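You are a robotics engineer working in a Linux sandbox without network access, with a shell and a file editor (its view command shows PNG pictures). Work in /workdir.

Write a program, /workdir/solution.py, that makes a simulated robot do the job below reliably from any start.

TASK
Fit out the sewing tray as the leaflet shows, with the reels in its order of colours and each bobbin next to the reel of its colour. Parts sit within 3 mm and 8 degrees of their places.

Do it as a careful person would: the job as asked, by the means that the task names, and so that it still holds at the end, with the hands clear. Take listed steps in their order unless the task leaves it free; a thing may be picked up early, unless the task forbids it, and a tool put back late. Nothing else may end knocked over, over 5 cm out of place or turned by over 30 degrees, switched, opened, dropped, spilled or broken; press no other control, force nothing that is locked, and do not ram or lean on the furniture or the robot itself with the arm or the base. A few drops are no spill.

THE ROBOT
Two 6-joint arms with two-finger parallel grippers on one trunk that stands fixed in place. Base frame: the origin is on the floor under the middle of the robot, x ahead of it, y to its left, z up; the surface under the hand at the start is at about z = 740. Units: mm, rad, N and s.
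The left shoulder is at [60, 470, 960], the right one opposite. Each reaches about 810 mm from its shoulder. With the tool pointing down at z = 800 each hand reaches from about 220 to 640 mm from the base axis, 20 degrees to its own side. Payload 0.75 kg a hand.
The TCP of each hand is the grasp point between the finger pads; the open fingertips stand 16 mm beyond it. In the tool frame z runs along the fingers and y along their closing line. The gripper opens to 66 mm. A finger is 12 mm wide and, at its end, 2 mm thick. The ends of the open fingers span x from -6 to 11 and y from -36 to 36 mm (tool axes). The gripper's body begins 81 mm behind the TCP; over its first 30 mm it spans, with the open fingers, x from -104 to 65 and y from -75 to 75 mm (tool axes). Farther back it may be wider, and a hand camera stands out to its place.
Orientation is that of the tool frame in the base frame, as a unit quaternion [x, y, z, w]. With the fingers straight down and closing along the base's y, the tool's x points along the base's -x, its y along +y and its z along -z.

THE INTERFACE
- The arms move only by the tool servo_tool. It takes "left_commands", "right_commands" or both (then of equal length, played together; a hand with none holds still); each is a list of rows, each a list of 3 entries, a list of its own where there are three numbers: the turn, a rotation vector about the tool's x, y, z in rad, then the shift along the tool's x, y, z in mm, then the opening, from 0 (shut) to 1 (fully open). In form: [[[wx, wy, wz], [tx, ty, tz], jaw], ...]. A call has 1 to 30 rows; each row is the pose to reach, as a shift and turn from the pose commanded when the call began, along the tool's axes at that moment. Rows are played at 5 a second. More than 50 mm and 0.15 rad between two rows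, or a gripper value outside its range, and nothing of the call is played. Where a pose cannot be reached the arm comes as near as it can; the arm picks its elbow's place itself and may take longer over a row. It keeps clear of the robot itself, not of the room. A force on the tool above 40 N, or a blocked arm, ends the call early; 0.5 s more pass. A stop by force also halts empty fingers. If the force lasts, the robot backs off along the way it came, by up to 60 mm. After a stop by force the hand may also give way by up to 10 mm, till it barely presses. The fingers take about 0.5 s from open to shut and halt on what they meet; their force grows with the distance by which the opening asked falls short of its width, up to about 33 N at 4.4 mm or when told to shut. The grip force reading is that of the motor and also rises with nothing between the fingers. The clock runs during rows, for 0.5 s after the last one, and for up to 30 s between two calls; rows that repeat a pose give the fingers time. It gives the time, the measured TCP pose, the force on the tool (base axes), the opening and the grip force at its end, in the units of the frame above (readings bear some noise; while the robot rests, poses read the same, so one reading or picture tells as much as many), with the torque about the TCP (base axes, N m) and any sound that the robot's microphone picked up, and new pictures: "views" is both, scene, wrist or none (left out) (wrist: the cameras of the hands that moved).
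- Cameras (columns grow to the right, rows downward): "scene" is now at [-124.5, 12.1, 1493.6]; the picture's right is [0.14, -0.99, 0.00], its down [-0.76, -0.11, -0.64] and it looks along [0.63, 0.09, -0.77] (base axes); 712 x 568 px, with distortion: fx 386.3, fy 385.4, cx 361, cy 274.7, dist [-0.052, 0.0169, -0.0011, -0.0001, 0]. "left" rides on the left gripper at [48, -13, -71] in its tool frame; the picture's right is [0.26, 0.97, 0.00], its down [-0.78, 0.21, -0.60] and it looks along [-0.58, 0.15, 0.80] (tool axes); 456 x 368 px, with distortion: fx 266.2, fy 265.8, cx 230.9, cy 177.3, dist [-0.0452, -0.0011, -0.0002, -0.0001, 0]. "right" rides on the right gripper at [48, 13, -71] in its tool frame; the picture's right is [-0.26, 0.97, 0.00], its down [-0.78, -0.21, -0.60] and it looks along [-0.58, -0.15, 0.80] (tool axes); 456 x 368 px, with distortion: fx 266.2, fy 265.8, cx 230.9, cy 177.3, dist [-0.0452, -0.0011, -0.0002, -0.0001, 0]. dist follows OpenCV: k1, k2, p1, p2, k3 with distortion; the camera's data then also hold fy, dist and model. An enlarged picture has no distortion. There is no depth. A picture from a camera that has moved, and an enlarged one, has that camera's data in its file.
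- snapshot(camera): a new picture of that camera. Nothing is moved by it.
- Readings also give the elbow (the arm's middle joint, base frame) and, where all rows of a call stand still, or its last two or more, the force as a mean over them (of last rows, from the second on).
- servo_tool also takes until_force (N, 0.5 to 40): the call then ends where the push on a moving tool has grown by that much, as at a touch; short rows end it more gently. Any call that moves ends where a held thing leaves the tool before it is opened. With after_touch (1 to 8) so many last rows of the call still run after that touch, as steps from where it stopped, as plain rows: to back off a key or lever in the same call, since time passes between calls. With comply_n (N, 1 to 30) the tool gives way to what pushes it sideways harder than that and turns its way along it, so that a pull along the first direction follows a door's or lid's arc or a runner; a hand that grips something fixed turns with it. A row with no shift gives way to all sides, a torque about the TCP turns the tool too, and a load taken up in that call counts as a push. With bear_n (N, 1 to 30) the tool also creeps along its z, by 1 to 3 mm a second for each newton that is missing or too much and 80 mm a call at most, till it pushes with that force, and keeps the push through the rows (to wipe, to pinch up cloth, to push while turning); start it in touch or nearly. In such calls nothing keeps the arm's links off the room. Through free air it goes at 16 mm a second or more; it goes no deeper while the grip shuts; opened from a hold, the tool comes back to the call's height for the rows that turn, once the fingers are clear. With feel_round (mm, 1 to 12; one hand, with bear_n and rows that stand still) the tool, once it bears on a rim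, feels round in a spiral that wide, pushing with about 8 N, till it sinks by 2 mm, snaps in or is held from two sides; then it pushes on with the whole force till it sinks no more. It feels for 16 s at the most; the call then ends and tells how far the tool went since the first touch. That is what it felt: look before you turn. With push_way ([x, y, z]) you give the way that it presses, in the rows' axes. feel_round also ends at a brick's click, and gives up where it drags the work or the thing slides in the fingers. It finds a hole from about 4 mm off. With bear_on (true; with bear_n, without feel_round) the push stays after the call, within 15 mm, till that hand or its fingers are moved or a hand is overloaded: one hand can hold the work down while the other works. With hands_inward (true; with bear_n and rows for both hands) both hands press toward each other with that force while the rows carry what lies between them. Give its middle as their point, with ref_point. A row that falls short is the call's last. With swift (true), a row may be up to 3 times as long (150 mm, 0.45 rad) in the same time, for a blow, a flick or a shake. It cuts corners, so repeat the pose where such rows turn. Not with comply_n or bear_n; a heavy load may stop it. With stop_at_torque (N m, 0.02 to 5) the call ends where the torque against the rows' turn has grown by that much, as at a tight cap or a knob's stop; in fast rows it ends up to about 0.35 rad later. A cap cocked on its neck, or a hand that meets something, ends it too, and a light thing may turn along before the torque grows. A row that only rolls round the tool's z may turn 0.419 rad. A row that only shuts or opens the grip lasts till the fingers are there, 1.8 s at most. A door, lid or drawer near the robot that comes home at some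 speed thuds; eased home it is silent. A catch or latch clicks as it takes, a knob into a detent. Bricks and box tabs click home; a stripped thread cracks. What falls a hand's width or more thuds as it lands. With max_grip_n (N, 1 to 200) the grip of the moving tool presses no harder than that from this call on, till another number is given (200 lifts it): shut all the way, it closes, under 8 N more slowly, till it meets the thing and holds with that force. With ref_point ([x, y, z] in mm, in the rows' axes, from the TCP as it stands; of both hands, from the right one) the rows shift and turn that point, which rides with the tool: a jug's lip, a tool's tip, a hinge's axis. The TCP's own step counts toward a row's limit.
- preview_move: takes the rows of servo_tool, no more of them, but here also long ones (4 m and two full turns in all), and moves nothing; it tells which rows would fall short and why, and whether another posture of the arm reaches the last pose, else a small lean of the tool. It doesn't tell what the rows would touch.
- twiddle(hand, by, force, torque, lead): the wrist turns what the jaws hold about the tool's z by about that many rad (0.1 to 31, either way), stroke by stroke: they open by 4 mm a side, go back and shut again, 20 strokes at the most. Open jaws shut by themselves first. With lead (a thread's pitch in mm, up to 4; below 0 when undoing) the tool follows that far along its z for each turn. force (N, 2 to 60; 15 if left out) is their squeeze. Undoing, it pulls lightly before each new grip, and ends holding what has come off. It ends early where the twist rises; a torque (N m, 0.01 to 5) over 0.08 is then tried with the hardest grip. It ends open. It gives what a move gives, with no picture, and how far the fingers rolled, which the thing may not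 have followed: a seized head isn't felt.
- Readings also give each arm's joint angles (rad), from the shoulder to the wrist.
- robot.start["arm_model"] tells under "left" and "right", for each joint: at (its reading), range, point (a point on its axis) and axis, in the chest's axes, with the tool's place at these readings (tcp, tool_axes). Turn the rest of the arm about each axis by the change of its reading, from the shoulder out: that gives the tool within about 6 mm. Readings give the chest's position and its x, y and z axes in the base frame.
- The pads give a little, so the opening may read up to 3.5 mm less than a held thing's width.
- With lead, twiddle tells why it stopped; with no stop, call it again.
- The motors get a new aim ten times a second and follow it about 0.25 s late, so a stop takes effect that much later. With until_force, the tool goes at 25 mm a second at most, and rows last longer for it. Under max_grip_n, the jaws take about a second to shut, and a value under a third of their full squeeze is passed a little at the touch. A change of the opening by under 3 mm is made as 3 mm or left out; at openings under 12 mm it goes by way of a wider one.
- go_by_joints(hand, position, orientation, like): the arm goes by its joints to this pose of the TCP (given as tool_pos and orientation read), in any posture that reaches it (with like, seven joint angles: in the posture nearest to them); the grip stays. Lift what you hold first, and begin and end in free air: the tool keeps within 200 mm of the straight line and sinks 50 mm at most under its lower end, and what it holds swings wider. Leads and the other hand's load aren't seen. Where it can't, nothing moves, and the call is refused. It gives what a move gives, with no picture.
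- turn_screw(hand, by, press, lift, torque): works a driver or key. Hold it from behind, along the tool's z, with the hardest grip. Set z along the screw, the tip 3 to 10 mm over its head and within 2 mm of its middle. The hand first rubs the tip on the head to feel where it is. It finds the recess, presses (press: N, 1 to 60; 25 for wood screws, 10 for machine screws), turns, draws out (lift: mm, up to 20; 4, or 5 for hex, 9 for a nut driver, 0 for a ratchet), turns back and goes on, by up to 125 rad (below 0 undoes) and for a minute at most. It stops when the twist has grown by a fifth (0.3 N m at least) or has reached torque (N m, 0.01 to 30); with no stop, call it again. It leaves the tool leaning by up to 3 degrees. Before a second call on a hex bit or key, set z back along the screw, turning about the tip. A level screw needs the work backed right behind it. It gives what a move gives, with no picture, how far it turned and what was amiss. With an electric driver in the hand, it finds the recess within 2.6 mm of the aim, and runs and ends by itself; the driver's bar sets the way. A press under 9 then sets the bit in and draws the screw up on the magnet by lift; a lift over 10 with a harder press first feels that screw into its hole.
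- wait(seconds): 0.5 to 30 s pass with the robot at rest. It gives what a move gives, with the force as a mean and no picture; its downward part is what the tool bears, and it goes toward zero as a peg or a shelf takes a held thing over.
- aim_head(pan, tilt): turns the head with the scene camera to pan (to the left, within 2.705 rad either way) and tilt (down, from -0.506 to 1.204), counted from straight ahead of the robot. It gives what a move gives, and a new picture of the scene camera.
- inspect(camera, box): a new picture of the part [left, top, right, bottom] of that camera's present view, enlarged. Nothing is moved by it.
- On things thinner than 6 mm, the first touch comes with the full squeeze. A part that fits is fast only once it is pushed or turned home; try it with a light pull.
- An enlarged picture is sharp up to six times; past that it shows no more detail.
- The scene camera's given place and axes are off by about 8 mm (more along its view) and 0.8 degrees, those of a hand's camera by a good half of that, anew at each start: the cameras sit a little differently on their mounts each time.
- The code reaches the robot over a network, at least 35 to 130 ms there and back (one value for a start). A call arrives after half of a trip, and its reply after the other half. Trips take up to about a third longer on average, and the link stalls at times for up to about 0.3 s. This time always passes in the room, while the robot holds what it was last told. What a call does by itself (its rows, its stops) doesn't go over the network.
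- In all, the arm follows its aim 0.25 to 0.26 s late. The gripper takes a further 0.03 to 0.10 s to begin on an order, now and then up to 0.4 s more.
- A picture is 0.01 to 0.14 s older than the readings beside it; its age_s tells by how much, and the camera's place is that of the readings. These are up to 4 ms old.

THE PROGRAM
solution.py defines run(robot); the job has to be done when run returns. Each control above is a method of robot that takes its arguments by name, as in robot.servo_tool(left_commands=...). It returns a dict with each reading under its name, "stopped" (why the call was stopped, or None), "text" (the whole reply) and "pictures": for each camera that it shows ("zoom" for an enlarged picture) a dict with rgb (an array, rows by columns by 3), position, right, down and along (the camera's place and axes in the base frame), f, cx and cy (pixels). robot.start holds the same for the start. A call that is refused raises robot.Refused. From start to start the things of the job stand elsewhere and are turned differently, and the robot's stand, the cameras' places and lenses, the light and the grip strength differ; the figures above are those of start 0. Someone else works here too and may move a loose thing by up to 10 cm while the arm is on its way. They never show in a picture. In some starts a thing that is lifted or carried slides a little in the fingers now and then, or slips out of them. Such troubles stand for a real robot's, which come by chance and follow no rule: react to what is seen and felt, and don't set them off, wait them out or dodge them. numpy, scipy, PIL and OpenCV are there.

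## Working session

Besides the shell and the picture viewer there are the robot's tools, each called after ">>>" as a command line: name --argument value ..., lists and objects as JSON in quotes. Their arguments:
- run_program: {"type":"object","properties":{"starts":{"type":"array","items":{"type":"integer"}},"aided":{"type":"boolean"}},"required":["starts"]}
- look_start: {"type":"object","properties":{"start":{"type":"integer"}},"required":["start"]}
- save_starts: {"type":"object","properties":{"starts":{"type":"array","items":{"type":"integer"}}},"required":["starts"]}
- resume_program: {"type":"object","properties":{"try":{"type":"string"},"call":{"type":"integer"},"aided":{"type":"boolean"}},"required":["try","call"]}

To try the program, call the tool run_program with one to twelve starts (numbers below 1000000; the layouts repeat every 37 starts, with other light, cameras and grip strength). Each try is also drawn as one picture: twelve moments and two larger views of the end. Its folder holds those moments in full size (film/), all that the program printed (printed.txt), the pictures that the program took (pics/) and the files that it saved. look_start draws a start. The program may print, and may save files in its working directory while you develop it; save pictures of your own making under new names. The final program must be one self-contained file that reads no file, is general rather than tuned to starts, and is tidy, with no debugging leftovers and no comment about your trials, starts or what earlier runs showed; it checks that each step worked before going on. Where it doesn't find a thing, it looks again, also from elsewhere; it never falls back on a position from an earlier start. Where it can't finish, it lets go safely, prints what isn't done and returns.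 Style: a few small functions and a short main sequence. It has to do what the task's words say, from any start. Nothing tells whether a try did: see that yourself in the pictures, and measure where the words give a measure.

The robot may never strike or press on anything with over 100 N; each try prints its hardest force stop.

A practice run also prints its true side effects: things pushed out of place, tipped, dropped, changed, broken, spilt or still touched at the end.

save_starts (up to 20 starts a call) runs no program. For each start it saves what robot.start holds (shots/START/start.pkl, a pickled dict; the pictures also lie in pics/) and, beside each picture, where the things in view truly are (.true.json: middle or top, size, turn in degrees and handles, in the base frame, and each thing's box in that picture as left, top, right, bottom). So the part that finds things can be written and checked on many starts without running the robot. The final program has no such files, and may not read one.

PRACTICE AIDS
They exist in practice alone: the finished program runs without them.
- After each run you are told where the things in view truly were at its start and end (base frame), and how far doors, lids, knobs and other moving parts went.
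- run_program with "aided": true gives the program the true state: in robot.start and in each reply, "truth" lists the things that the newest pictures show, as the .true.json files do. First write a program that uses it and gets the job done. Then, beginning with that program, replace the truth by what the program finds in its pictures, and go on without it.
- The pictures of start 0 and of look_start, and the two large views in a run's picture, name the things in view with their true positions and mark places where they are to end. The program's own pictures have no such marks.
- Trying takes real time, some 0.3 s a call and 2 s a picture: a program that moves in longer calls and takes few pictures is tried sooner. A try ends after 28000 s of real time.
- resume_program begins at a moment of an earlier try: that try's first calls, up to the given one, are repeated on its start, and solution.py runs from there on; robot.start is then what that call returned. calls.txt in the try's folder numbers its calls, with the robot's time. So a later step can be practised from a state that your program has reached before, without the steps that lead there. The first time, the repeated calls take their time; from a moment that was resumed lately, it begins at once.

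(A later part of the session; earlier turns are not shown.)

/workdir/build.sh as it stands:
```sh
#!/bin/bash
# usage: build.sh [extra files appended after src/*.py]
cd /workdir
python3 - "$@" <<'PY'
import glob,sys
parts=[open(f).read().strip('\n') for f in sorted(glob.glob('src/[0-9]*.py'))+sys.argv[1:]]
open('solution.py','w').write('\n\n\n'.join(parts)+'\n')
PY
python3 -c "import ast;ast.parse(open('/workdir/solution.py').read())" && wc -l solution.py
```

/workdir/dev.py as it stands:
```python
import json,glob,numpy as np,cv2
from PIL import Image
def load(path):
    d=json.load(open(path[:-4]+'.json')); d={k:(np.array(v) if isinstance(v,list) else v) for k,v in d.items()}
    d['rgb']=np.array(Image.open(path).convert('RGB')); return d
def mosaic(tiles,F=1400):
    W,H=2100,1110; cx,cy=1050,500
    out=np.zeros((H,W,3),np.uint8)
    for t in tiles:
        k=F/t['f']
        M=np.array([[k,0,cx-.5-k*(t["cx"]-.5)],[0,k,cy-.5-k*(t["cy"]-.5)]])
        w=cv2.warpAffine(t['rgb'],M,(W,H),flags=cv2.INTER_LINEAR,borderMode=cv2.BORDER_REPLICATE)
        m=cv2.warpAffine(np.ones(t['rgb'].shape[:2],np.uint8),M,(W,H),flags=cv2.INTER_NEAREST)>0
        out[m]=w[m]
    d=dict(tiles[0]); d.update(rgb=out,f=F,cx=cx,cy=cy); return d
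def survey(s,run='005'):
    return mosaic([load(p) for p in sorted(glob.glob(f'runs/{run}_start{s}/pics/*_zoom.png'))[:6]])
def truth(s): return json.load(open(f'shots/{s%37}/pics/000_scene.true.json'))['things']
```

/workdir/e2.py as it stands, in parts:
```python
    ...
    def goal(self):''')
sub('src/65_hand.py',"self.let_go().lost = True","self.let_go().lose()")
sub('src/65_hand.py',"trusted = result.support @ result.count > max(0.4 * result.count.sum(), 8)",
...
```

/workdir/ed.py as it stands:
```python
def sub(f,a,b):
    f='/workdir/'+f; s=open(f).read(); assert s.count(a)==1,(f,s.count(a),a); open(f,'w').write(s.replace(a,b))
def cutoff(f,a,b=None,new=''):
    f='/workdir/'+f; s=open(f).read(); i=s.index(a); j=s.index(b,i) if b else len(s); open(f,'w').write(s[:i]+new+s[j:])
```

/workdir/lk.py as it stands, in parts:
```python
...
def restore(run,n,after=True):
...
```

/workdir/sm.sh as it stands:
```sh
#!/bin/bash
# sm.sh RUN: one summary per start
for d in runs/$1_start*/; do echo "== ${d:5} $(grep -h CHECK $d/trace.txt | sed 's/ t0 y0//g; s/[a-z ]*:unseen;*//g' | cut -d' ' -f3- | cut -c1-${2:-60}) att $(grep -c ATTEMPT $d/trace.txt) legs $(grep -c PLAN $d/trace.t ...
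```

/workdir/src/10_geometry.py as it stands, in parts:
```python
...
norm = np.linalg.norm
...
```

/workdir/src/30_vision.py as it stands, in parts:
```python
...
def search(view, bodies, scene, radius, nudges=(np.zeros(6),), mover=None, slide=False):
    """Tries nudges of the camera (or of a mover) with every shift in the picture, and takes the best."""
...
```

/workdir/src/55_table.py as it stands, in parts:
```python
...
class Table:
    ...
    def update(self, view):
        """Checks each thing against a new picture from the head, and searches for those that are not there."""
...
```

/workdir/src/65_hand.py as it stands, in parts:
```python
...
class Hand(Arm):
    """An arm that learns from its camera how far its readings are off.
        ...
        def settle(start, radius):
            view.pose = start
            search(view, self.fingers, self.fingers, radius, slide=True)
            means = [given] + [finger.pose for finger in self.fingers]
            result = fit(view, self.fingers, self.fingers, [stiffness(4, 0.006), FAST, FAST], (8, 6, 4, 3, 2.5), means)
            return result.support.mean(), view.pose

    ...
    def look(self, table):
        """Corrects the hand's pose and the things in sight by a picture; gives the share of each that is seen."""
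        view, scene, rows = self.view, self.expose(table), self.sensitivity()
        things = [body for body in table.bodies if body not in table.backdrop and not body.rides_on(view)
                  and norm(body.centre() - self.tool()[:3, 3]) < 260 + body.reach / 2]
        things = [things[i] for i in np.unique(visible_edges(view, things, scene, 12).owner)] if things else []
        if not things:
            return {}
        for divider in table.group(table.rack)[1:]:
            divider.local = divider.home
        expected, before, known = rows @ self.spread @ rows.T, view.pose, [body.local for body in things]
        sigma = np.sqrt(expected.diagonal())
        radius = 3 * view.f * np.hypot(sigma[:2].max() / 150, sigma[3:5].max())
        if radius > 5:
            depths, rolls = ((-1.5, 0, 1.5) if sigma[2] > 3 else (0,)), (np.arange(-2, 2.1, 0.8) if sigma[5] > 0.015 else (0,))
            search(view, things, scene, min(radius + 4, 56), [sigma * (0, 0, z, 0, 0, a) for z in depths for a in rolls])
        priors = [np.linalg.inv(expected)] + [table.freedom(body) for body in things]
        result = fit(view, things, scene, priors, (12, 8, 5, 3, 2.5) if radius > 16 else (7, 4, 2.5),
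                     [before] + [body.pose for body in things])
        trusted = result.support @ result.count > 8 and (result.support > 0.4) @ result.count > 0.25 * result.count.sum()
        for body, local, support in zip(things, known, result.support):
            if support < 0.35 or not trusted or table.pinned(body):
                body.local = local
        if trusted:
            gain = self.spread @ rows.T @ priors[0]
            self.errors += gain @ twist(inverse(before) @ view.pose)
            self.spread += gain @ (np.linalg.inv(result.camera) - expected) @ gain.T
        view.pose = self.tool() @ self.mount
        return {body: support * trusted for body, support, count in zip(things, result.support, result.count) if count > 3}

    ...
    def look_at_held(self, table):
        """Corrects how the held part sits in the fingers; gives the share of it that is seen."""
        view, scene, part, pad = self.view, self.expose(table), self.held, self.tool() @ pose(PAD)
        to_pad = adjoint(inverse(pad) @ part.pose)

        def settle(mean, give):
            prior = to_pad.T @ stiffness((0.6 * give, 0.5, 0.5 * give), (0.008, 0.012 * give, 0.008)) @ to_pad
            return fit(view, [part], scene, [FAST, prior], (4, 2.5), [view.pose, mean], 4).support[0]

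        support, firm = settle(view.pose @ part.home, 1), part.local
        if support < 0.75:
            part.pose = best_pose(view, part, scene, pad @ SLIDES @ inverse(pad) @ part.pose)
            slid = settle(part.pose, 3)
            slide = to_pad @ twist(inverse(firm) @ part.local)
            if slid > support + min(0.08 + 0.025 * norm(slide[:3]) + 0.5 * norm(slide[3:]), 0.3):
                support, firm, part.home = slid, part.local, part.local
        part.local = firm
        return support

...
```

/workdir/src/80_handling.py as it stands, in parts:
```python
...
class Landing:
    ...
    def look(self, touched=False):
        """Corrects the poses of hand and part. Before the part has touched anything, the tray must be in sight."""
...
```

```bash
cd /workdir && python3 - <<'EOF'
from ed import *
sub('src/65_hand.py','''        support, firm = settle(view.pose @ part.home, 1), part.local
        if support < 0.75:
''','''        support, firm, snug = settle(view.pose @ part.home, 1), part.local, part.play < 1 and not part.flat
        if support < (0.85 if snug else 0.75):
''')
sub('src/65_hand.py','''            if slid > support + min(0.08 + 0.025 * norm(slide[:3]) + 0.5 * norm(slide[3:]), 0.3):
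''','''            needed = min(0.08 + 0.025 * norm(slide[:3]) + 0.5 * norm(slide[3:]), 0.1 if snug and slid > 0.9 else 0.3)
            if slid > support + needed:
''')
EOF
grep -n "TROUBLE" runs/033_start207/trace.txt runs/033_start71/trace.txt; n=$(grep -n "TROUBLE the tray" runs/033_start207/trace.txt | head -1 | cut -d: -f1); sed -n "$((n-8)),$((n+8))p" runs/033_start207/trace.txt | cut -c1-200;  n=$(grep -n "TROUBLE a pose" runs/033_start71/trace.txt | head -1 | cut -d: -f1); sed -n "$((n-14)),$((n+10))p" runs/033_start71/trace.txt | cut -c1-200
```

```text
runs/033_start207/trace.txt:376:[379 949s] TROUBLE the tray is not where it should be
runs/033_start71/trace.txt:539:[506 1233s] TROUBLE it is not where it should be
runs/033_start71/trace.txt:556:[530 1291s] TROUBLE a pose is out of reach
[373 936s]   look 140 l corr 0.0 0.1 0.0 | -0 0 0 trat:0.03 rair:0.33 redb:0.66 purb:0.96
[375 940s]   held 0.56 -0.1 0.0 0.1 | 0 -2 0
[377 944s]   look 141 l corr 0.3 -0.0 -0.7 | -0 0 1 trat:0.34 racr:0.97 lond:0.75 yelr:0.00 grer:0.02 rair:0.42
[377 945s]   held 0.52 -0.1 -0.0 0.1 | 0 -2 0
[377 945s]     LAND red bobbin h 43.9 err -0.1 -0.1 43.8 | -8 -11 -3 F [-7  7 -1] TRUE [-0.5 -1.2 43.6] tilt 1
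[378 948s]   reach 1 miss 1.0 -0.9 -0.2 -0.4 | -2 -2 3 run-in 0 w 18.5
[379 949s]   look 142 l corr 0.0 0.0 0.0 | 0 0 0 trat:0.00 racr:0.00 lond:0.00 rair:0.00
[379 949s]     TRAYLOOK False 0.0 0.0 0.0 | 0 0 0
[379 949s] TROUBLE the tray is not where it should be
[389 972s] survey 143
[389 977s] UPDATE lond:p0.19 rair:p0.37 shod:p0.09 shod:p0.62 blob:0.90 pinp:0.88 canc:0.84 ribr:0.86 neec:0.94 redr:p0.47 blur:p0.41 yelr:p0.50 grer:p0.46 purr:p0.51 thit:0.81 blub:0.95 yelb:0.94 gre
[390 981s]   held 0.48 -0.1 0.1 0.1 | -0 -3 -0
[392 988s]   look 144 l corr 0.4 0.6 -0.0 | 0 -0 -1 blub:0.94
[392 989s]   held 0.57 -0.1 0.1 0.1 | 0 -3 0
[392 989s]     LAND red bobbin h 82.1 err -2.1 1.0 82.0 | -1 4 -3 F [1 0 1] TRUE [-346.7  -46.3   41.6] tilt 0
[394 995s]   reach 2 miss 0.8 -0.4 0.6 0.1 | -3 3 3 run-in 0 w 18.5
[395 996s]   look 145 l corr 0.0 0.0 0.0 | 0 0 0 blub:0.00
[516 1258s]    moved tray 529.9 33.5 740.0 | -0 0 -1612 -> 528.1 36.5 740.0 | -0 0 -1611 
[516 1258s]    moved rack 328.1 0.9 740.0 | -0 0 -1520 -> 326.0 3.6 740.0 | -0 0 -1520 
[516 1258s]    moved purple bobbin 396.4 353.9 740.0 | 0 0 0 -> 327.9 384.1 740.0 | 0 -0 0 
[516 1259s] PLAN purple bobbin left tilt 10 cost 0.4 grip [-0.    0.    9.48] from [327.87 384.14 740.  ] 
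[519 1268s]   look 192 l corr -0.8 -2.0 0.2 | 0 0 -2 purb:0.91
[520 1270s]   reach 1 miss 0.4 0.1 -0.3 0.4 | -1 -3 3 run-in 0 w 34.5
[521 1271s]   look 193 l corr -0.0 -0.1 -0.1 | -0 0 -0 purb:0.82
[522 1272s]   reach 1 miss 0.7 0.4 -0.3 -1.0 | -6 3 -1 run-in 6 w 34.5
[523 1273s]   look 194 l corr 0.1 -0.1 0.1 | 0 0 0 purb:0.81
[525 1275s]   look 195 l corr 0.1 0.1 -0.1 | 0 0 0 purb:0.73
[527 1280s]   held 0.75 -0.1 0.1 0.1 | -1 -1 0
[530 1290s]   look 196 l corr 2.5 0.1 -0.2 | 1 -1 -0 trat:0.68 lond:1.00 shod:0.95 shod:1.00 blur:0.06 yelr:0.64 grer:0.84 purr:0.23 rair:0.82 yelb:0.08 greb:0.68
[530 1291s]   held 0.92 -0.0 0.0 -0.0 | 0 -0 0
[530 1291s]     LAND purple bobbin h 38.5 err 1.2 -1.8 37.6 | -57 92 3 F [-6  5  0] TRUE [-2.   0.2 38.6] tilt 0
[530 1291s] TROUBLE a pose is out of reach
[539 1309s] survey 197
[539 1312s] UPDATE lond:p0.32 rair:p0.48 shod:p0.35 shod:p0.68 blob:0.91 pinp:0.89 canc:0.79 ribr:0.91 neec:0.89 redr:p0.52 blur:p0.38 yelr:p0.52 grer:p0.43 purr:p0.43 thit:0.86 redb:p0.71 blub:p0.64 
[540 1315s]   held 0.75 0.2 -0.0 -0.1 | 0 3 -0
[543 1326s]   look 198 l corr 0.0 0.0 0.0 | 0 0 0 
[543 1326s]   held 0.77 0.1 -0.0 -0.1 | 0 5 -0
[543 1326s]     LAND purple bobbin h 81.4 err -1.0 -2.0 81.4 | 1 6 1 F [1 0 1] TRUE [-358.1  -58.3   41.6] tilt 6
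[544 1330s]   reach 1 miss 1.9 -1.4 0.9 -2.0 | -1 -0 -5 run-in 0 w 18.7
[545 1331s]   look 199 l corr 0.0 0.0 0.0 | 0 0 0 
[545 1331s]   held 0.76 -0.0 0.0 -0.1 | 0 5 -0
[545 1331s]     LAND purple bobbin h 12.0 err -1.0 -1.6 12.0 | -1 -0 5 F [1 0 1] TRUE [-358.2  -57.3  -27.4] tilt 6
```

```bash
cd /workdir && export OMP_NUM_THREADS=1 && python3 lk.py 033_start207 r141 141 r142 142
```

```text
(no output)
```

View /workdir/v/a.png

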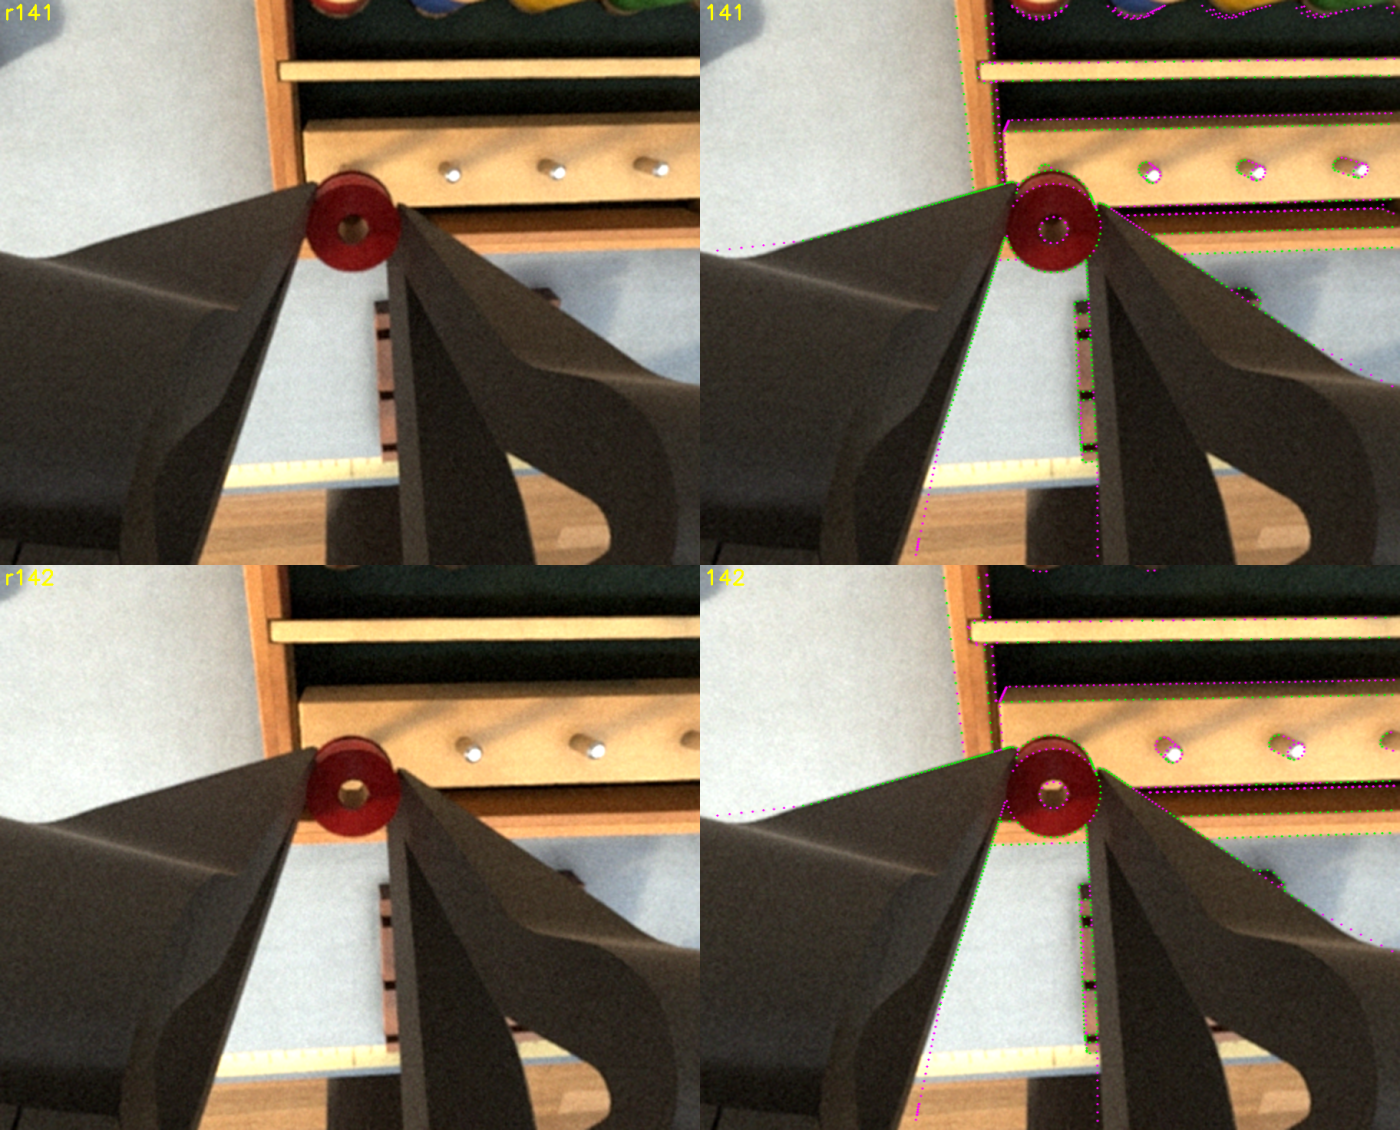

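```bash
cd /workdir && export OMP_NUM_THREADS=1 && cat > t79.py <<'EOF'
"""supports behind untrusted looks"""
from lk import *
import core,glob,re
F=core.fit; last={}
def spy(view,bodies,scene,*a,**k):
    r=F(view,bodies,scene,*a,**k); last.update(r=r,b=bodies); return r
Hand.look.__globals__['fit']=spy
for f in sorted(glob.glob('runs/033_*/trace.txt')+glob.glob('runs/029_*/trace.txt')):
    run=f.split('/')[1]
    for l in open(f):
        m=re.search(r'look (\d+) . corr 0.0 0.0 0.0 \| 0 0 0 (.*tra.*)',l)
        if m and not re.search(r':(0\.[1-9]|1\.)',m[2]):
            h,T=restore(run,int(m[1]),False); b=h.view.pose; h.look(T); r=last['r']
            print(run,m[1],'held',h.held and h.held.name,'mean %.2f'%(r.support@r.count/r.count.sum()),' '.join('%s:%.2f/%d'%(x.name[:4],s,c) for x,s,c in zip(last['b'],r.support,r.count) if c>3))
EOF
python3 t79.py | cut -c1-200 | head -50
```

```text
029_start50 171 held None mean 0.39 tray:0.30/148 rack:0.84/8 long:0.84/34 yell:0.62/31 gree:0.19/5 rail:0.25/118 gree:0.90/7 purp:0.83/4
029_start60 207 held purple bobbin mean 1.00 tray:1.00/7
033_start207 142 held red bobbin mean 0.46 tray:0.34/89 rack:0.94/18 long:0.72/33 rail:0.36/81
033_start31 68 held None mean 0.38 tray:0.66/20 red :0.56/4 blue:0.32/128
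033_start31 167 held blue bobbin mean 0.40 tray:0.28/100 long:0.75/55 red :0.35/12 rail:0.29/89 gree:0.80/3
033_start39 166 held red bobbin mean 0.45 tray:0.37/87 long:0.88/29 rail:0.36/58 thim:0.68/3
```

```bash
cd /workdir && python3 - <<'EOF'
from ed import *
sub('src/65_hand.py','(result.support > 0.4) @ result.count','(result.support > 0.35) @ result.count')
EOF
./build.sh exp/trace.py
```

```text
2139 solution.py
```

>>> run_program --starts '[41,42,44,45,38,48,51,102,111,114,95,107]' --aided true

```text
start 41: the program ran to its end; ended at 1163 s after 618 calls; force stops 0; side effects: none; picture: runs/034_start41/film.png
truly, at the start (base frame, mm): sewing tray middle [549.0, 20.0, 761.0], turned -94.0 degrees; long divider middle [367.0, 110.0, 757.0], turned -88.0 degrees; short divider middle [287.0, 107.0, 757.0], turned -88.0 degrees; short divider middle [327.0, 109.0, 757.0], turned -88.0 degrees; bobbin rail middle [320.0, 325.0, 761.0], turned -96.0 degrees; cotton reel middle [500.0, 275.0, 761.0], turned -90.0 degrees; wound bobbin middle [415.0, 249.0, 746.0], turned 58.0 degrees; cotton reel middle [635.0, 282.0, 761.0], turned -45.0 degrees; wound bobbin middle [568.0, 478.0, 746.0], turned -91.0 degrees; cotton reel middle [741.0, 318.0, 761.0], turned 45.0 degrees; wound bobbin middle [563.0, 369.0, 746.0], turned -167.0 degrees; cotton reel middle [438.0, 193.0, 761.0], turned -140.0 degrees; wound bobbin middle [427.0, 294.0, 746.0], turned -71.0 degrees; cotton reel middle [688.0, 242.0, 761.0], turned -30.0 degrees; wound bobbin middle [475.0, 421.0, 746.0], turned 98.0 degrees; pincushion middle [576.0, -219.0, 765.0], turned -142.0 degrees
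truly, at the end (base frame, mm): sewing tray middle [551.0, 20.0, 761.0], turned -93.0 degrees; long divider middle [551.0, 20.0, 760.0], turned -93.0 degrees; short divider middle [547.0, -67.0, 760.0], turned 177.0 degrees; short divider middle [550.0, -8.0, 760.0], turned -3.0 degrees; bobbin rail middle [524.0, 82.0, 769.0], turned 87.0 degrees; cotton reel middle [583.0, 78.0, 769.0], turned -18.0 degrees; cotton reel middle [582.0, 45.0, 769.0], turned 129.0 degrees; wound bobbin middle [522.0, 47.0, 786.0], turned 178.0 degrees; cotton reel middle [580.0, 9.0, 769.0], turned -77.0 degrees; wound bobbin middle [519.0, 14.0, 786.0], turned -41.0 degrees; pincushion middle [577.0, -40.0, 773.0], turned -93.0 degrees; button canister middle [576.0, -99.0, 772.0], turned -22.0 degrees; ribbon roll middle [518.0, -37.0, 769.0], turned -88.0 degrees; tool block middle [516.0, -95.0, 773.0], turned -93.0 degrees; brass thimble middle [505.0, -83.0, 795.0], turned -82.0 degrees; needle case middle [526.0, -107.0, 789.0], turned -114.0 degrees
Not done: nothing

start 42: the program ran to its end; ended at 1330 s after 696 calls; force stops 0; side effects: none; picture: runs/034_start42/film.png
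truly, at the start (base frame, mm): sewing tray middle [544.0, -21.0, 761.0], turned -69.0 degrees; long divider middle [381.0, 3.0, 757.0], turned -86.0 degrees; short divider middle [302.0, -3.0, 757.0], turned -86.0 degrees; short divider middle [341.0, 0.0, 757.0], turned -86.0 degrees; bobbin rail middle [282.0, 170.0, 761.0], turned 85.0 degrees; cotton reel middle [569.0, 272.0, 761.0], turned 116.0 degrees; wound bobbin middle [342.0, 246.0, 746.0], turned 172.0 degrees; cotton reel middle [658.0, 201.0, 761.0], turned -62.0 degrees; wound bobbin middle [569.0, 383.0, 746.0], turned -49.0 degrees; cotton reel middle [729.0, 345.0, 761.0], turned 170.0 degrees; wound bobbin middle [427.0, 175.0, 746.0], turned 73.0 degrees; cotton reel middle [539.0, 220.0, 761.0], turned 116.0 degrees; wound bobbin middle [422.0, 260.0, 746.0], turned 83.0 degrees; cotton reel middle [664.0, 334.0, 761.0], turned -87.0 degrees; wound bobbin middle [298.0, 331.0, 746.0], turned 11.0 degrees; pincushion middle [400.0, -366.0, 765.0], turned -88.0 degrees
truly, at the end (base frame, mm): sewing tray middle [546.0, -21.0, 761.0], turned -69.0 degrees; long divider middle [546.0, -21.0, 760.0], turned -69.0 degrees; short divider middle [577.0, -102.0, 760.0], turned -159.0 degrees; short divider middle [555.0, -46.0, 760.0], turned -159.0 degrees; bobbin rail middle [497.0, 25.0, 769.0], turned 111.0 degrees; cotton reel middle [553.0, 46.0, 769.0], turned 101.0 degrees; wound bobbin middle [497.0, 26.0, 786.0], turned 169.0 degrees; cotton reel middle [565.0, 13.0, 769.0], turned 17.0 degrees; wound bobbin middle [509.0, -6.0, 786.0], turned -45.0 degrees; cotton reel middle [577.0, -18.0, 769.0], turned 174.0 degrees; wound bobbin middle [521.0, -38.0, 786.0], turned 137.0 degrees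; ribbon roll middle [538.0, -85.0, 769.0], turned -159.0 degrees; brass thimble middle [544.0, -133.0, 795.0], turned 132.0 degrees
Not done: nothing

start 44: the program ran to its end; ended at 1284 s after 679 calls; force stops 0; side effects: none; picture: runs/034_start44/film.png
truly, at the start (base frame, mm): sewing tray middle [556.0, 46.0, 761.0], turned -85.0 degrees; long divider middle [399.0, 36.0, 757.0], turned -97.0 degrees; short divider middle [319.0, 46.0, 757.0], turned -97.0 degrees; short divider middle [359.0, 41.0, 757.0], turned -97.0 degrees; bobbin rail middle [351.0, 280.0, 761.0], turned 112.0 degrees; cotton reel middle [673.0, 408.0, 761.0], turned -106.0 degrees; wound bobbin middle [461.0, 259.0, 746.0], turned 80.0 degrees; cotton reel middle [636.0, 262.0, 761.0], turned 112.0 degrees; wound bobbin middle [608.0, 398.0, 746.0], turned -143.0 degrees; cotton reel middle [734.0, 463.0, 761.0], turned 25.0 degrees; wound bobbin middle [564.0, 331.0, 746.0], turned -18.0 degrees; cotton reel middle [615.0, 339.0, 761.0], turned 118.0 degrees; wound bobbin middle [514.0, 266.0, 746.0], turned 16.0 degrees; cotton reel middle [546.0, 394.0, 761.0], turned -101.0 degrees; wound bobbin middle [491.0, 393.0, 746.0], turned 85.0 degrees; pincushion middle [591.0, -211.0, 765.0], turned -110.0 degrees
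truly, at the end (base frame, mm): sewing tray middle [559.0, 45.0, 761.0], turned -85.0 degrees; long divider middle [559.0, 45.0, 760.0], turned -85.0 degrees; short divider middle [567.0, -42.0, 760.0], turned -175.0 degrees; short divider middle [562.0, 17.0, 760.0], turned 5.0 degrees; bobbin rail middle [524.0, 102.0, 769.0], turned -84.0 degrees; wound bobbin middle [517.0, 170.0, 786.0], turned 117.0 degrees; wound bobbin middle [521.0, 136.0, 786.0], turned 177.0 degrees; wound bobbin middle [524.0, 102.0, 786.0], turned 17.0 degrees; cotton reel middle [586.0, 74.0, 769.0], turned 94.0 degrees; wound bobbin middle [527.0, 69.0, 786.0], turned -53.0 degrees; cotton reel middle [589.0, 40.0, 769.0], turned -96.0 degrees; wound bobbin middle [531.0, 35.0, 786.0], turned 105.0 degrees
Not done: nothing

start 45: the program ran to its end; ended at 1385 s after 710 calls; force stops 0; side effects: none; picture: runs/034_start45/film.png
truly, at the start (base frame, mm): sewing tray middle [543.0, -109.0, 761.0], turned -83.0 degrees; long divider middle [406.0, -188.0, 757.0], turned -95.0 degrees; short divider middle [327.0, -181.0, 757.0], turned -95.0 degrees; short divider middle [366.0, -184.0, 757.0], turned -95.0 degrees; bobbin rail middle [322.0, 22.0, 761.0], turned -89.0 degrees; cotton reel middle [563.0, 114.0, 761.0], turned -174.0 degrees; wound bobbin middle [483.0, 82.0, 746.0], turned 91.0 degrees; cotton reel middle [504.0, 212.0, 761.0], turned 88.0 degrees; wound bobbin middle [523.0, 427.0, 746.0], turned -119.0 degrees; cotton reel middle [575.0, 328.0, 761.0], turned -139.0 degrees; wound bobbin middle [352.0, 197.0, 746.0], turned 164.0 degrees; cotton reel middle [654.0, 138.0, 761.0], turned 103.0 degrees; wound bobbin middle [402.0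, 79.0, 746.0], turned 34.0 degrees; cotton reel middle [599.0, 181.0, 761.0], turned 58.0 degrees; wound bobbin middle [373.0, 125.0, 746.0], turned -134.0 degrees; pincushion middle [512.0, -405.0, 765.0], turned 86.0 degrees
truly, at the end (base frame, mm): sewing tray middle [543.0, -108.0, 761.0], turned -83.0 degrees; long divider middle [544.0, -108.0, 760.0], turned -83.0 degrees; short divider middle [547.0, -135.0, 760.0], turned 7.0 degrees; bobbin rail middle [506.0, -52.0, 769.0], turned -83.0 degrees; wound bobbin middle [498.0, 16.0, 786.0], turned 38.0 degrees; cotton reel middle [563.0, -12.0, 769.0], turned 111.0 degrees; wound bobbin middle [502.0, -18.0, 786.0], turned -111.0 degrees; cotton reel middle [567.0, -45.0, 769.0], turned -147.0 degrees; wound bobbin middle [507.0, -52.0, 786.0], turned 52.0 degrees; cotton reel middle [571.0, -79.0, 769.0], turned 142.0 degrees; wound bobbin middle [510.0, -85.0, 786.0], turned 55.0 degrees; cotton reel middle [575.0, -113.0, 769.0], turned 115.0 degrees; button canister middle [587.0, -222.0, 772.0], turned -35.0 degrees; tool block middle [528.0, -227.0, 773.0], turned -84.0 degrees; needle case middle [540.0, -237.0, 789.0], turned 70.0 degrees
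rail: it is not where it should be
Not done: nothing

start 38: the program ran to its end; ended at 1165 s after 625 calls; force stops 0; side effects: none; picture: runs/034_start38/film.png
truly, at the start (base frame, mm): sewing tray middle [485.0, -60.0, 761.0], turned -94.0 degrees; long divider middle [365.0, 69.0, 757.0], turned -97.0 degrees; short divider middle [285.0, 79.0, 757.0], turned -97.0 degrees; short divider middle [325.0, 74.0, 757.0], turned -97.0 degrees; bobbin rail middle [451.0, 510.0, 761.0], turned 21.0 degrees; cotton reel middle [474.0, 290.0, 761.0], turned -95.0 degrees; wound bobbin middle [505.0, 152.0, 746.0], turned 59.0 degrees; cotton reel middle [621.0, 173.0, 761.0], turned -4.0 degrees; wound bobbin middle [427.0, 347.0, 746.0], turned 100.0 degrees; cotton reel middle [547.0, 345.0, 761.0], turned -10.0 degrees; wound bobbin middle [308.0, 272.0, 746.0], turned 133.0 degrees; cotton reel middle [568.0, 192.0, 761.0], turned -177.0 degrees; wound bobbin middle [433.0, 148.0, 746.0], turned -153.0 degrees; cotton reel middle [664.0, 232.0, 761.0], turned 172.0 degrees; wound bobbin middle [305.0, 345.0, 746.0], turned 124.0 degrees; pincushion middle [630.0, -87.0, 765.0], turned -100.0 degrees
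truly, at the end (base frame, mm): sewing tray middle [488.0, -60.0, 761.0], turned -94.0 degrees; long divider middle [488.0, -60.0, 760.0], turned -94.0 degrees; short divider middle [481.0, -147.0, 760.0], turned 176.0 degrees; short divider middle [486.0, -87.0, 760.0], turned 176.0 degrees; bobbin rail middle [463.0, 2.0, 769.0], turned 86.0 degrees; cotton reel middle [522.0, -2.0, 769.0], turned -133.0 degrees; wound bobbin middle [463.0, 2.0, 786.0], turned -80.0 degrees; cotton reel middle [520.0, -36.0, 769.0], turned 92.0 degrees; wound bobbin middle [460.0, -32.0, 786.0], turned 159.0 degrees; cotton reel middle [518.0, -70.0, 769.0], turned 138.0 degrees; wound bobbin middle [458.0, -66.0, 786.0], turned -132.0 degrees; button canister middle [510.0, -179.0, 772.0], turned -4.0 degrees; ribbon roll middle [454.0, -116.0, 769.0], turned -35.0 degrees; tool block middle [450.0, -174.0, 773.0], turned -94.0 degrees; brass thimble middle [438.0, -160.0, 795.0], turned 83.0 degrees; needle case middle [460.0, -185.0, 789.0], turned -146.0 degrees
Not done: nothing

start 48: the program ran to its end; ended at 1905 s after 972 calls; force stops 0; side effects: none; picture: runs/034_start48/film.png
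truly, at the start (base frame, mm): sewing tray middle [530.0, -68.0, 761.0], turned 108.0 degrees; long divider middle [384.0, 30.0, 757.0], turned -85.0 degrees; short divider middle [304.0, 22.0, 757.0], turned -85.0 degrees; short divider middle [344.0, 26.0, 757.0], turned -85.0 degrees; bobbin rail middle [482.0, 387.0, 761.0], turned 177.0 degrees; cotton reel middle [553.0, 312.0, 761.0], turned 45.0 degrees; wound bobbin middle [302.0, 155.0, 746.0], turned -109.0 degrees; cotton reel middle [591.0, 161.0, 761.0], turned 42.0 degrees; wound bobbin middle [540.0, 257.0, 746.0], turned 113.0 degrees; cotton reel middle [680.0, 357.0, 761.0], turned 159.0 degrees; wound bobbin middle [459.0, 277.0, 746.0], turned 81.0 degrees; cotton reel middle [520.0, 203.0, 761.0], turned 106.0 degrees; wound bobbin middle [446.0, 166.0, 746.0], turned 114.0 degrees; cotton reel middle [633.0, 224.0, 761.0], turned 58.0 degrees; wound bobbin middle [488.0, 157.0, 746.0], turned 109.0 degrees; pincushion middle [359.0, -451.0, 765.0], turned -155.0 degrees
truly, at the end (base frame, mm): sewing tray middle [515.0, -61.0, 761.0], turned 108.0 degrees; long divider middle [515.0, -61.0, 760.0], turned 109.0 degrees; short divider middle [487.0, 21.0, 760.0], turned -162.0 degrees; short divider middle [506.0, -35.0, 760.0], turned -161.0 degrees; bobbin rail middle [562.0, -108.0, 769.0], turned 108.0 degrees; cotton reel middle [495.0, -95.0, 769.0], turned 21.0 degrees; wound bobbin middle [551.0, -77.0, 786.0], turned 162.0 degrees; cotton reel middle [484.0, -63.0, 769.0], turned 47.0 degrees; wound bobbin middle [541.0, -44.0, 786.0], turned 37.0 degrees; pincushion middle [467.0, -16.0, 773.0], turned 78.0 degrees; button canister middle [449.0, 41.0, 772.0], turned 142.0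 degrees; ribbon roll middle [524.0, 4.0, 769.0], turned 7.0 degrees; tool block middle [507.0, 60.0, 773.0], turned 108.0 degrees; brass thimble middle [522.0, 54.0, 795.0], turned 83.0 degrees; needle case middle [492.0, 67.0, 789.0], turned 45.0 degrees
Not done: nothing

start 51: the program ran to its end; ended at 1768 s after 864 calls; force stops 0; side effects: none; picture: runs/034_start51/film.png
truly, at the start (base frame, mm): sewing tray middle [517.0, -110.0, 761.0], turned 107.0 degrees; long divider middle [376.0, -132.0, 757.0], turned -90.0 degrees; short divider middle [296.0, -132.0, 757.0], turned -90.0 degrees; short divider middle [336.0, -132.0, 757.0], turned -90.0 degrees; bobbin rail middle [342.0, 110.0, 761.0], turned -10.0 degrees; cotton reel middle [533.0, 256.0, 761.0], turned 157.0 degrees; wound bobbin middle [326.0, 169.0, 746.0], turned 24.0 degrees; cotton reel middle [615.0, 149.0, 761.0], turned 149.0 degrees; wound bobbin middle [384.0, 279.0, 746.0], turned 114.0 degrees; cotton reel middle [540.0, 355.0, 761.0], turned 42.0 degrees; wound bobbin middle [564.0, 306.0, 746.0], turned -29.0 degrees; cotton reel middle [522.0, 153.0, 761.0], turned -116.0 degrees; wound bobbin middle [484.0, 89.0, 746.0], turned 166.0 degrees; cotton reel middle [603.0, 246.0, 761.0], turned -108.0 degrees; wound bobbin middle [341.0, 310.0, 746.0], turned 54.0 degrees; pincushion middle [363.0, -332.0, 765.0], turned -164.0 degrees
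truly, at the end (base frame, mm): sewing tray middle [514.0, -108.0, 761.0], turned 107.0 degrees; long divider middle [514.0, -108.0, 760.0], turned 107.0 degrees; short divider middle [506.0, -82.0, 760.0], turned -163.0 degrees; bobbin rail middle [562.0, -157.0, 769.0], turned 107.0 degrees; cotton reel middle [524.0, -239.0, 769.0], turned -157.0 degrees; wound bobbin middle [581.0, -221.0, 786.0], turned -48.0 degrees; cotton reel middle [514.0, -207.0, 769.0], turned 106.0 degrees; wound bobbin middle [571.0, -189.0, 786.0], turned 175.0 degrees; cotton reel middle [504.0, -175.0, 769.0], turned 0.0 degrees; wound bobbin middle [561.0, -157.0, 786.0], turned -102.0 degrees; cotton reel middle [494.0, -142.0, 769.0], turned -68.0 degrees; wound bobbin middle [551.0, -125.0, 786.0], turned 123.0 degrees; cotton reel middle [484.0, -110.0, 769.0], turned 179.0 degrees; wound bobbin middle [541.0, -92.0, 786.0], turned -64.0 degrees; button canister middle [450.0, -5.0, 772.0], turned 99.0 degrees; brass thimble middle [522.0, 6.0, 795.0], turned 55.0 degrees
rail: it is not where it should be
Not done: nothing

start 102: the program ran to its end; ended at 1475 s after 731 calls; force stops 0; side effects: none; picture: runs/034_start102/film.png
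truly, at the start (base frame, mm): sewing tray middle [566.0, -5.0, 761.0], turned -96.0 degrees; long divider middle [439.0, -9.0, 757.0], turned -96.0 degrees; short divider middle [359.0, 0.0, 757.0], turned -96.0 degrees; short divider middle [399.0, -4.0, 757.0], turned -96.0 degrees; bobbin rail middle [375.0, 368.0, 761.0], turned -92.0 degrees; cotton reel middle [579.0, 339.0, 761.0], turned 70.0 degrees; wound bobbin middle [453.0, 282.0, 746.0], turned 9.0 degrees; cotton reel middle [587.0, 213.0, 761.0], turned 78.0 degrees; wound bobbin middle [449.0, 426.0, 746.0], turned 149.0 degrees; cotton reel middle [713.0, 375.0, 761.0], turned 110.0 degrees; wound bobbin middle [458.0, 233.0, 746.0], turned -39.0 degrees; cotton reel middle [528.0, 208.0, 761.0], turned 74.0 degrees; wound bobbin middle [523.0, 251.0, 746.0], turned -82.0 degrees; cotton reel middle [720.0, 231.0, 761.0], turned -24.0 degrees; wound bobbin middle [317.0, 220.0, 746.0], turned 77.0 degrees; pincushion middle [534.0, -254.0, 765.0], turned 9.0 degrees
truly, at the end (base frame, mm): sewing tray middle [540.0, -10.0, 761.0], turned -97.0 degrees; long divider middle [540.0, -10.0, 760.0], turned -97.0 degrees; short divider middle [530.0, -97.0, 760.0], turned 173.0 degrees; short divider middle [536.0, -37.0, 760.0], turned 173.0 degrees; bobbin rail middle [517.0, 53.0, 769.0], turned 83.0 degrees; cotton reel middle [577.0, 46.0, 769.0], turned 58.0 degrees; wound bobbin middle [518.0, 53.0, 786.0], turned 30.0 degrees; cotton reel middle [573.0, 12.0, 769.0], turned 97.0 degrees; wound bobbin middle [513.0, 20.0, 786.0], turned -29.0 degrees; cotton reel middle [569.0, -22.0, 769.0], turned -109.0 degrees; wound bobbin middle [510.0, -14.0, 786.0], turned -50.0 degrees; needle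 case middle [506.0, -135.0, 789.0], turned -50.0 degrees
purple reel: it is not where it should be
thimble: it is not where it should be
thimble: it is not where it should be
Not done: nothing

start 111: the program ran to its end; ended at 1374 s after 710 calls; force stops 0; side effects: none; picture: runs/034_start111/film.png
truly, at the start (base frame, mm): sewing tray middle [480.0, 100.0, 761.0], turned -91.0 degrees; long divider middle [364.0, 67.0, 757.0], turned -84.0 degrees; short divider middle [284.0, 59.0, 757.0], turned -84.0 degrees; short divider middle [324.0, 63.0, 757.0], turned -84.0 degrees; bobbin rail middle [346.0, 525.0, 761.0], turned -167.0 degrees; cotton reel middle [410.0, 390.0, 761.0], turned 17.0 degrees; wound bobbin middle [308.0, 262.0, 746.0], turned 93.0 degrees; cotton reel middle [620.0, 275.0, 761.0], turned -129.0 degrees; wound bobbin middle [587.0, 490.0, 746.0], turned -151.0 degrees; cotton reel middle [538.0, 439.0, 761.0], turned 149.0 degrees; wound bobbin middle [555.0, 307.0, 746.0], turned -76.0 degrees; cotton reel middle [616.0, 222.0, 761.0], turned -99.0 degrees; wound bobbin middle [376.0, 294.0, 746.0], turned 25.0 degrees; cotton reel middle [520.0, 359.0, 761.0], turned 148.0 degrees; wound bobbin middle [269.0, 333.0, 746.0], turned 115.0 degrees; pincushion middle [300.0, -249.0, 765.0], turned 45.0 degrees
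truly, at the end (base frame, mm): sewing tray middle [481.0, 101.0, 761.0], turned -91.0 degrees; long divider middle [481.0, 101.0, 760.0], turned -91.0 degrees; short divider middle [479.0, 14.0, 760.0], turned 179.0 degrees; short divider middle [480.0, 74.0, 760.0], turned -1.0 degrees; bobbin rail middle [452.0, 162.0, 769.0], turned -91.0 degrees; cotton reel middle [513.0, 194.0, 769.0], turned -160.0 degrees; cotton reel middle [513.0, 160.0, 769.0], turned 104.0 degrees; wound bobbin middle [452.0, 162.0, 786.0], turned 178.0 degrees; cotton reel middle [511.0, 126.0, 769.0], turned -145.0 degrees; wound bobbin middle [451.0, 128.0, 786.0], turned 160.0 degrees; cotton reel middle [511.0, 92.0, 769.0], turned -2.0 degrees; wound bobbin middle [450.0, 94.0, 786.0], turned -110.0 degrees; pincushion middle [509.0, 42.0, 773.0], turned -46.0 degrees; button canister middle [508.0, -17.0, 772.0], turned -178.0 degrees; ribbon roll middle [449.0, 45.0, 769.0], turned 169.0 degrees; tool block middle [447.0, -15.0, 773.0], turned -92.0 degrees
rail: it is not where it should be
Not done: nothing

start 114: the program ran to its end; ended at 1705 s after 872 calls; force stops 0; side effects: none; picture: runs/034_start114/film.png
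truly, at the start (base frame, mm): sewing tray middle [600.0, -62.0, 761.0], turned -86.0 degrees; long divider middle [444.0, 15.0, 757.0], turned -80.0 degrees; short divider middle [365.0, 1.0, 757.0], turned -80.0 degrees; short divider middle [405.0, 8.0, 757.0], turned -80.0 degrees; bobbin rail middle [347.0, 175.0, 761.0], turned -115.0 degrees; cotton reel middle [554.0, 294.0, 761.0], turned 84.0 degrees; wound bobbin middle [446.0, 214.0, 746.0], turned 39.0 degrees; cotton reel middle [622.0, 146.0, 761.0], turned -146.0 degrees; wound bobbin middle [436.0, 384.0, 746.0], turned -153.0 degrees; cotton reel middle [730.0, 255.0, 761.0], turned -151.0 degrees; wound bobbin middle [579.0, 203.0, 746.0], turned -75.0 degrees; cotton reel middle [657.0, 215.0, 761.0], turned 77.0 degrees; wound bobbin middle [551.0, 140.0, 746.0], turned 112.0 degrees; cotton reel middle [601.0, 284.0, 761.0], turned -93.0 degrees; wound bobbin middle [349.0, 297.0, 746.0], turned 136.0 degrees; pincushion middle [500.0, -303.0, 765.0], turned -56.0 degrees
truly, at the end (base frame, mm): sewing tray middle [572.0, -65.0, 761.0], turned -87.0 degrees; long divider middle [573.0, -64.0, 760.0], turned -87.0 degrees; short divider middle [577.0, -152.0, 760.0], turned -177.0 degrees; short divider middle [574.0, -92.0, 760.0], turned -177.0 degrees; bobbin rail middle [539.0, -6.0, 769.0], turned -87.0 degrees; cotton reel middle [600.0, -3.0, 769.0], turned -176.0 degrees; wound bobbin middle [539.0, -5.0, 786.0], turned -161.0 degrees; cotton reel middle [600.0, -37.0, 769.0], turned 50.0 degrees; wound bobbin middle [540.0, -39.0, 786.0], turned 130.0 degrees; cotton reel middle [602.0, -71.0, 769.0], turned 151.0 degrees; wound bobbin middle [542.0, -73.0, 786.0], turned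 20.0 degrees; pincushion middle [605.0, -121.0, 773.0], turned 47.0 degrees; ribbon roll middle [545.0, -124.0, 769.0], turned -32.0 degrees
Not done: nothing

start 95: the program ran to its end; ended at 1380 s after 704 calls; force stops 0; side effects: none; picture: runs/034_start95/film.png
truly, at the start (base frame, mm): sewing tray middle [599.0, -44.0, 761.0], turned -76.0 degrees; long divider middle [425.0, -60.0, 757.0], turned -79.0 degrees; short divider middle [347.0, -76.0, 757.0], turned -79.0 degrees; short divider middle [386.0, -68.0, 757.0], turned -79.0 degrees; bobbin rail middle [328.0, 279.0, 761.0], turned -95.0 degrees; cotton reel middle [477.0, 328.0, 761.0], turned 103.0 degrees; wound bobbin middle [432.0, 125.0, 746.0], turned -180.0 degrees; cotton reel middle [497.0, 175.0, 761.0], turned -151.0 degrees; wound bobbin middle [562.0, 341.0, 746.0], turned -62.0 degrees; cotton reel middle [723.0, 303.0, 761.0], turned -29.0 degrees; wound bobbin middle [521.0, 226.0, 746.0], turned -10.0 degrees; cotton reel middle [600.0, 193.0, 761.0], turned 62.0 degrees; wound bobbin middle [557.0, 149.0, 746.0], turned 86.0 degrees; cotton reel middle [631.0, 254.0, 761.0], turned 110.0 degrees; wound bobbin middle [435.0, 166.0, 746.0], turned -79.0 degrees; pincushion middle [677.0, -307.0, 765.0], turned 104.0 degrees
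truly, at the end (base frame, mm): sewing tray middle [575.0, -48.0, 761.0], turned -78.0 degrees; long divider middle [574.0, -48.0, 760.0], turned -77.0 degrees; short divider middle [594.0, -133.0, 760.0], turned -168.0 degrees; short divider middle [581.0, -74.0, 760.0], turned -167.0 degrees; bobbin rail middle [532.0, 5.0, 769.0], turned 103.0 degrees; wound bobbin middle [525.0, 38.0, 786.0], turned -65.0 degrees; cotton reel middle [592.0, 17.0, 769.0], turned -76.0 degrees; wound bobbin middle [532.0, 5.0, 786.0], turned 31.0 degrees; cotton reel middle [599.0, -16.0, 769.0], turned 74.0 degrees; wound bobbin middle [539.0, -28.0, 786.0], turned 23.0 degrees; cotton reel middle [606.0, -49.0, 769.0], turned 28.0 degrees; wound bobbin middle [547.0, -62.0, 786.0], turned -34.0 degrees; pincushion middle [617.0, -97.0, 773.0], turned 117.0 degrees; button canister middle [628.0, -156.0, 772.0], turned -18.0 degrees; tool block middle [571.0, -167.0, 773.0], turned -78.0 degrees; brass thimble middle [556.0, -158.0, 795.0], turned -59.0 degrees
Not done: nothing

start 107: the program ran to its end; ended at 1267 s after 661 calls; force stops 0; side effects: none; picture: runs/034_start107/film.png
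truly, at the start (base frame, mm): sewing tray middle [522.0, 112.0, 761.0], turned -91.0 degrees; long divider middle [394.0, 106.0, 757.0], turned -85.0 degrees; short divider middle [314.0, 99.0, 757.0], turned -85.0 degrees; short divider middle [354.0, 103.0, 757.0], turned -85.0 degrees; bobbin rail middle [245.0, 270.0, 761.0], turned 90.0 degrees; cotton reel middle [483.0, 316.0, 761.0], turned 98.0 degrees; wound bobbin middle [345.0, 374.0, 746.0], turned 25.0 degrees; cotton reel middle [637.0, 76.0, 761.0], turned -44.0 degrees; wound bobbin middle [470.0, 505.0, 746.0], turned 83.0 degrees; cotton reel middle [569.0, 451.0, 761.0], turned 78.0 degrees; wound bobbin middle [449.0, 403.0, 746.0], turned -165.0 degrees; cotton reel middle [573.0, 343.0, 761.0], turned 96.0 degrees; wound bobbin middle [433.0, 345.0, 746.0], turned 7.0 degrees; cotton reel middle [756.0, 297.0, 761.0], turned 9.0 degrees; wound bobbin middle [407.0, 433.0, 746.0], turned 57.0 degrees; pincushion middle [608.0, -138.0, 765.0], turned -142.0 degrees
truly, at the end (base frame, mm): sewing tray middle [523.0, 113.0, 761.0], turned -91.0 degrees; long divider middle [523.0, 113.0, 760.0], turned -91.0 degrees; short divider middle [521.0, 25.0, 760.0], turned 179.0 degrees; short divider middle [522.0, 85.0, 760.0], turned -1.0 degrees; cotton reel middle [555.0, 172.0, 769.0], turned 31.0 degrees; cotton reel middle [554.0, 138.0, 769.0], turned 50.0 degrees; cotton reel middle [552.0, 104.0, 769.0], turned -68.0 degrees; pincushion middle [550.0, 56.0, 773.0], turned -167.0 degrees; tool block middle [490.0, -4.0, 773.0], turned -92.0 degrees
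red reel: it is not where it should be
Not done: nothing
```

```bash
cd /workdir && ./sm.sh 034 140
```

```text
== 034_start102/ CHECK worst 0.9 block:0.0,0.1,1.8; thimble:-0.7,0.5,1.5; att 22 legs 24
[307 714s] TROUBLE it is not where it should be
[627 1501s] TROUBLE it is not where it should be
[638 1530s] TROUBLE it is not where it should be
== 034_start107/ CHECK worst 2.2 red reel:0.4,1.8,0.6; blue reel:1.5,0.4,0.6; pincushion:-1.0,-2.0,0.2; block:0.1,-1.0,1.8 t0 y-1; att 21 legs 22
[141 362s] TROUBLE it is not where it should be
== 034_start111/ CHECK worst 2.2 pincushion:1.0,-1.0,0.2; ribbon:-1.0,-1.0,0.3; block:-0.9,-2.0,1.8 t0 y-1; att 23 legs 22
[308 718s] TROUBLE it is not where it should be
== 034_start114/ CHECK worst 2.1 long divider:-0.9,1.1,0.6; red bobbin:-0.7,1.7,-0.4; yellow bobbin:-1.6,0.2,-0.4; green bobbin:-1.6,-0.6,-0.4; purple bobbin att 27 legs 25
== 034_start38/ CHECK worst 2.4 block:-1.1,0.0,1.8; thimble:-2.3,-0.9,1.5; needle case:-1.9,-0.2,-3.3 att 22 legs 20
== 034_start41/ CHECK worst 1.7 purple reel:1.5,-0.5,0.6; purple bobbin:-0.3,-1.6,-0.4; pincushion:1.1,-0.9,0.2; block:-0.8,1.1,1.8; thimble:-0.2,1.5,1.5; n att 20 legs 20
== 034_start42/ CHECK worst 1.8 red bobbin:-0.9,1.3,-0.4; yellow bobbin:-1.4,1.1,-0.4; green bobbin:-1.3,0.8,-0.4; block:-1.7,-0.5,1.8; thimble:-1.7,-0.0,1. att 25 legs 20
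== 034_start44/ CHECK worst 1.7 red reel:-0.0,-1.7,0.6; purple bobbin:-0.5,1.2,-0.4; block:0.3,-0.4,1.8; att 24 legs 22
== 034_start45/ CHECK worst 1.9 red reel:-0.1,1.8,0.6; blue reel:1.2,1.6,0.6; yellow reel:0.4,1.5,0.6; green reel:0.6,1.3,0.6; purple reel:0.9,1.2,0.6; pinc att 23 legs 24
[327 774s] TROUBLE it is not where it should be
== 034_start48/ CHECK worst 2.0 short divider:-0.9,1.3,0.6; yellow bobbin:1.1,0.8,-0.4; pincushion:0.1,1.7,0.2; ribbon:1.5,1.4,0.3; block:0.0,0.2,1.8; thimb att 36 legs 29
== 034_start51/ CHECK worst 1.8 yellow reel:-1.1,-0.8,0.6; purple reel:-1.1,-0.7,0.6; rail:-0.9,-1.6,0.1; pincushion:-1.3,-0.1,0.2; att 27 legs 27
[404 924s] TROUBLE it is not where it should be
== 034_start95/ CHECK worst 2.4 rail:-0.8,-1.0,0.1 t0 y1; yellow bobbin:-0.8,-1.0,-0.4; green bobbin:-1.0,-1.1,-0.4; block:-1.9,1.3,1.8; att 23 legs 21
```

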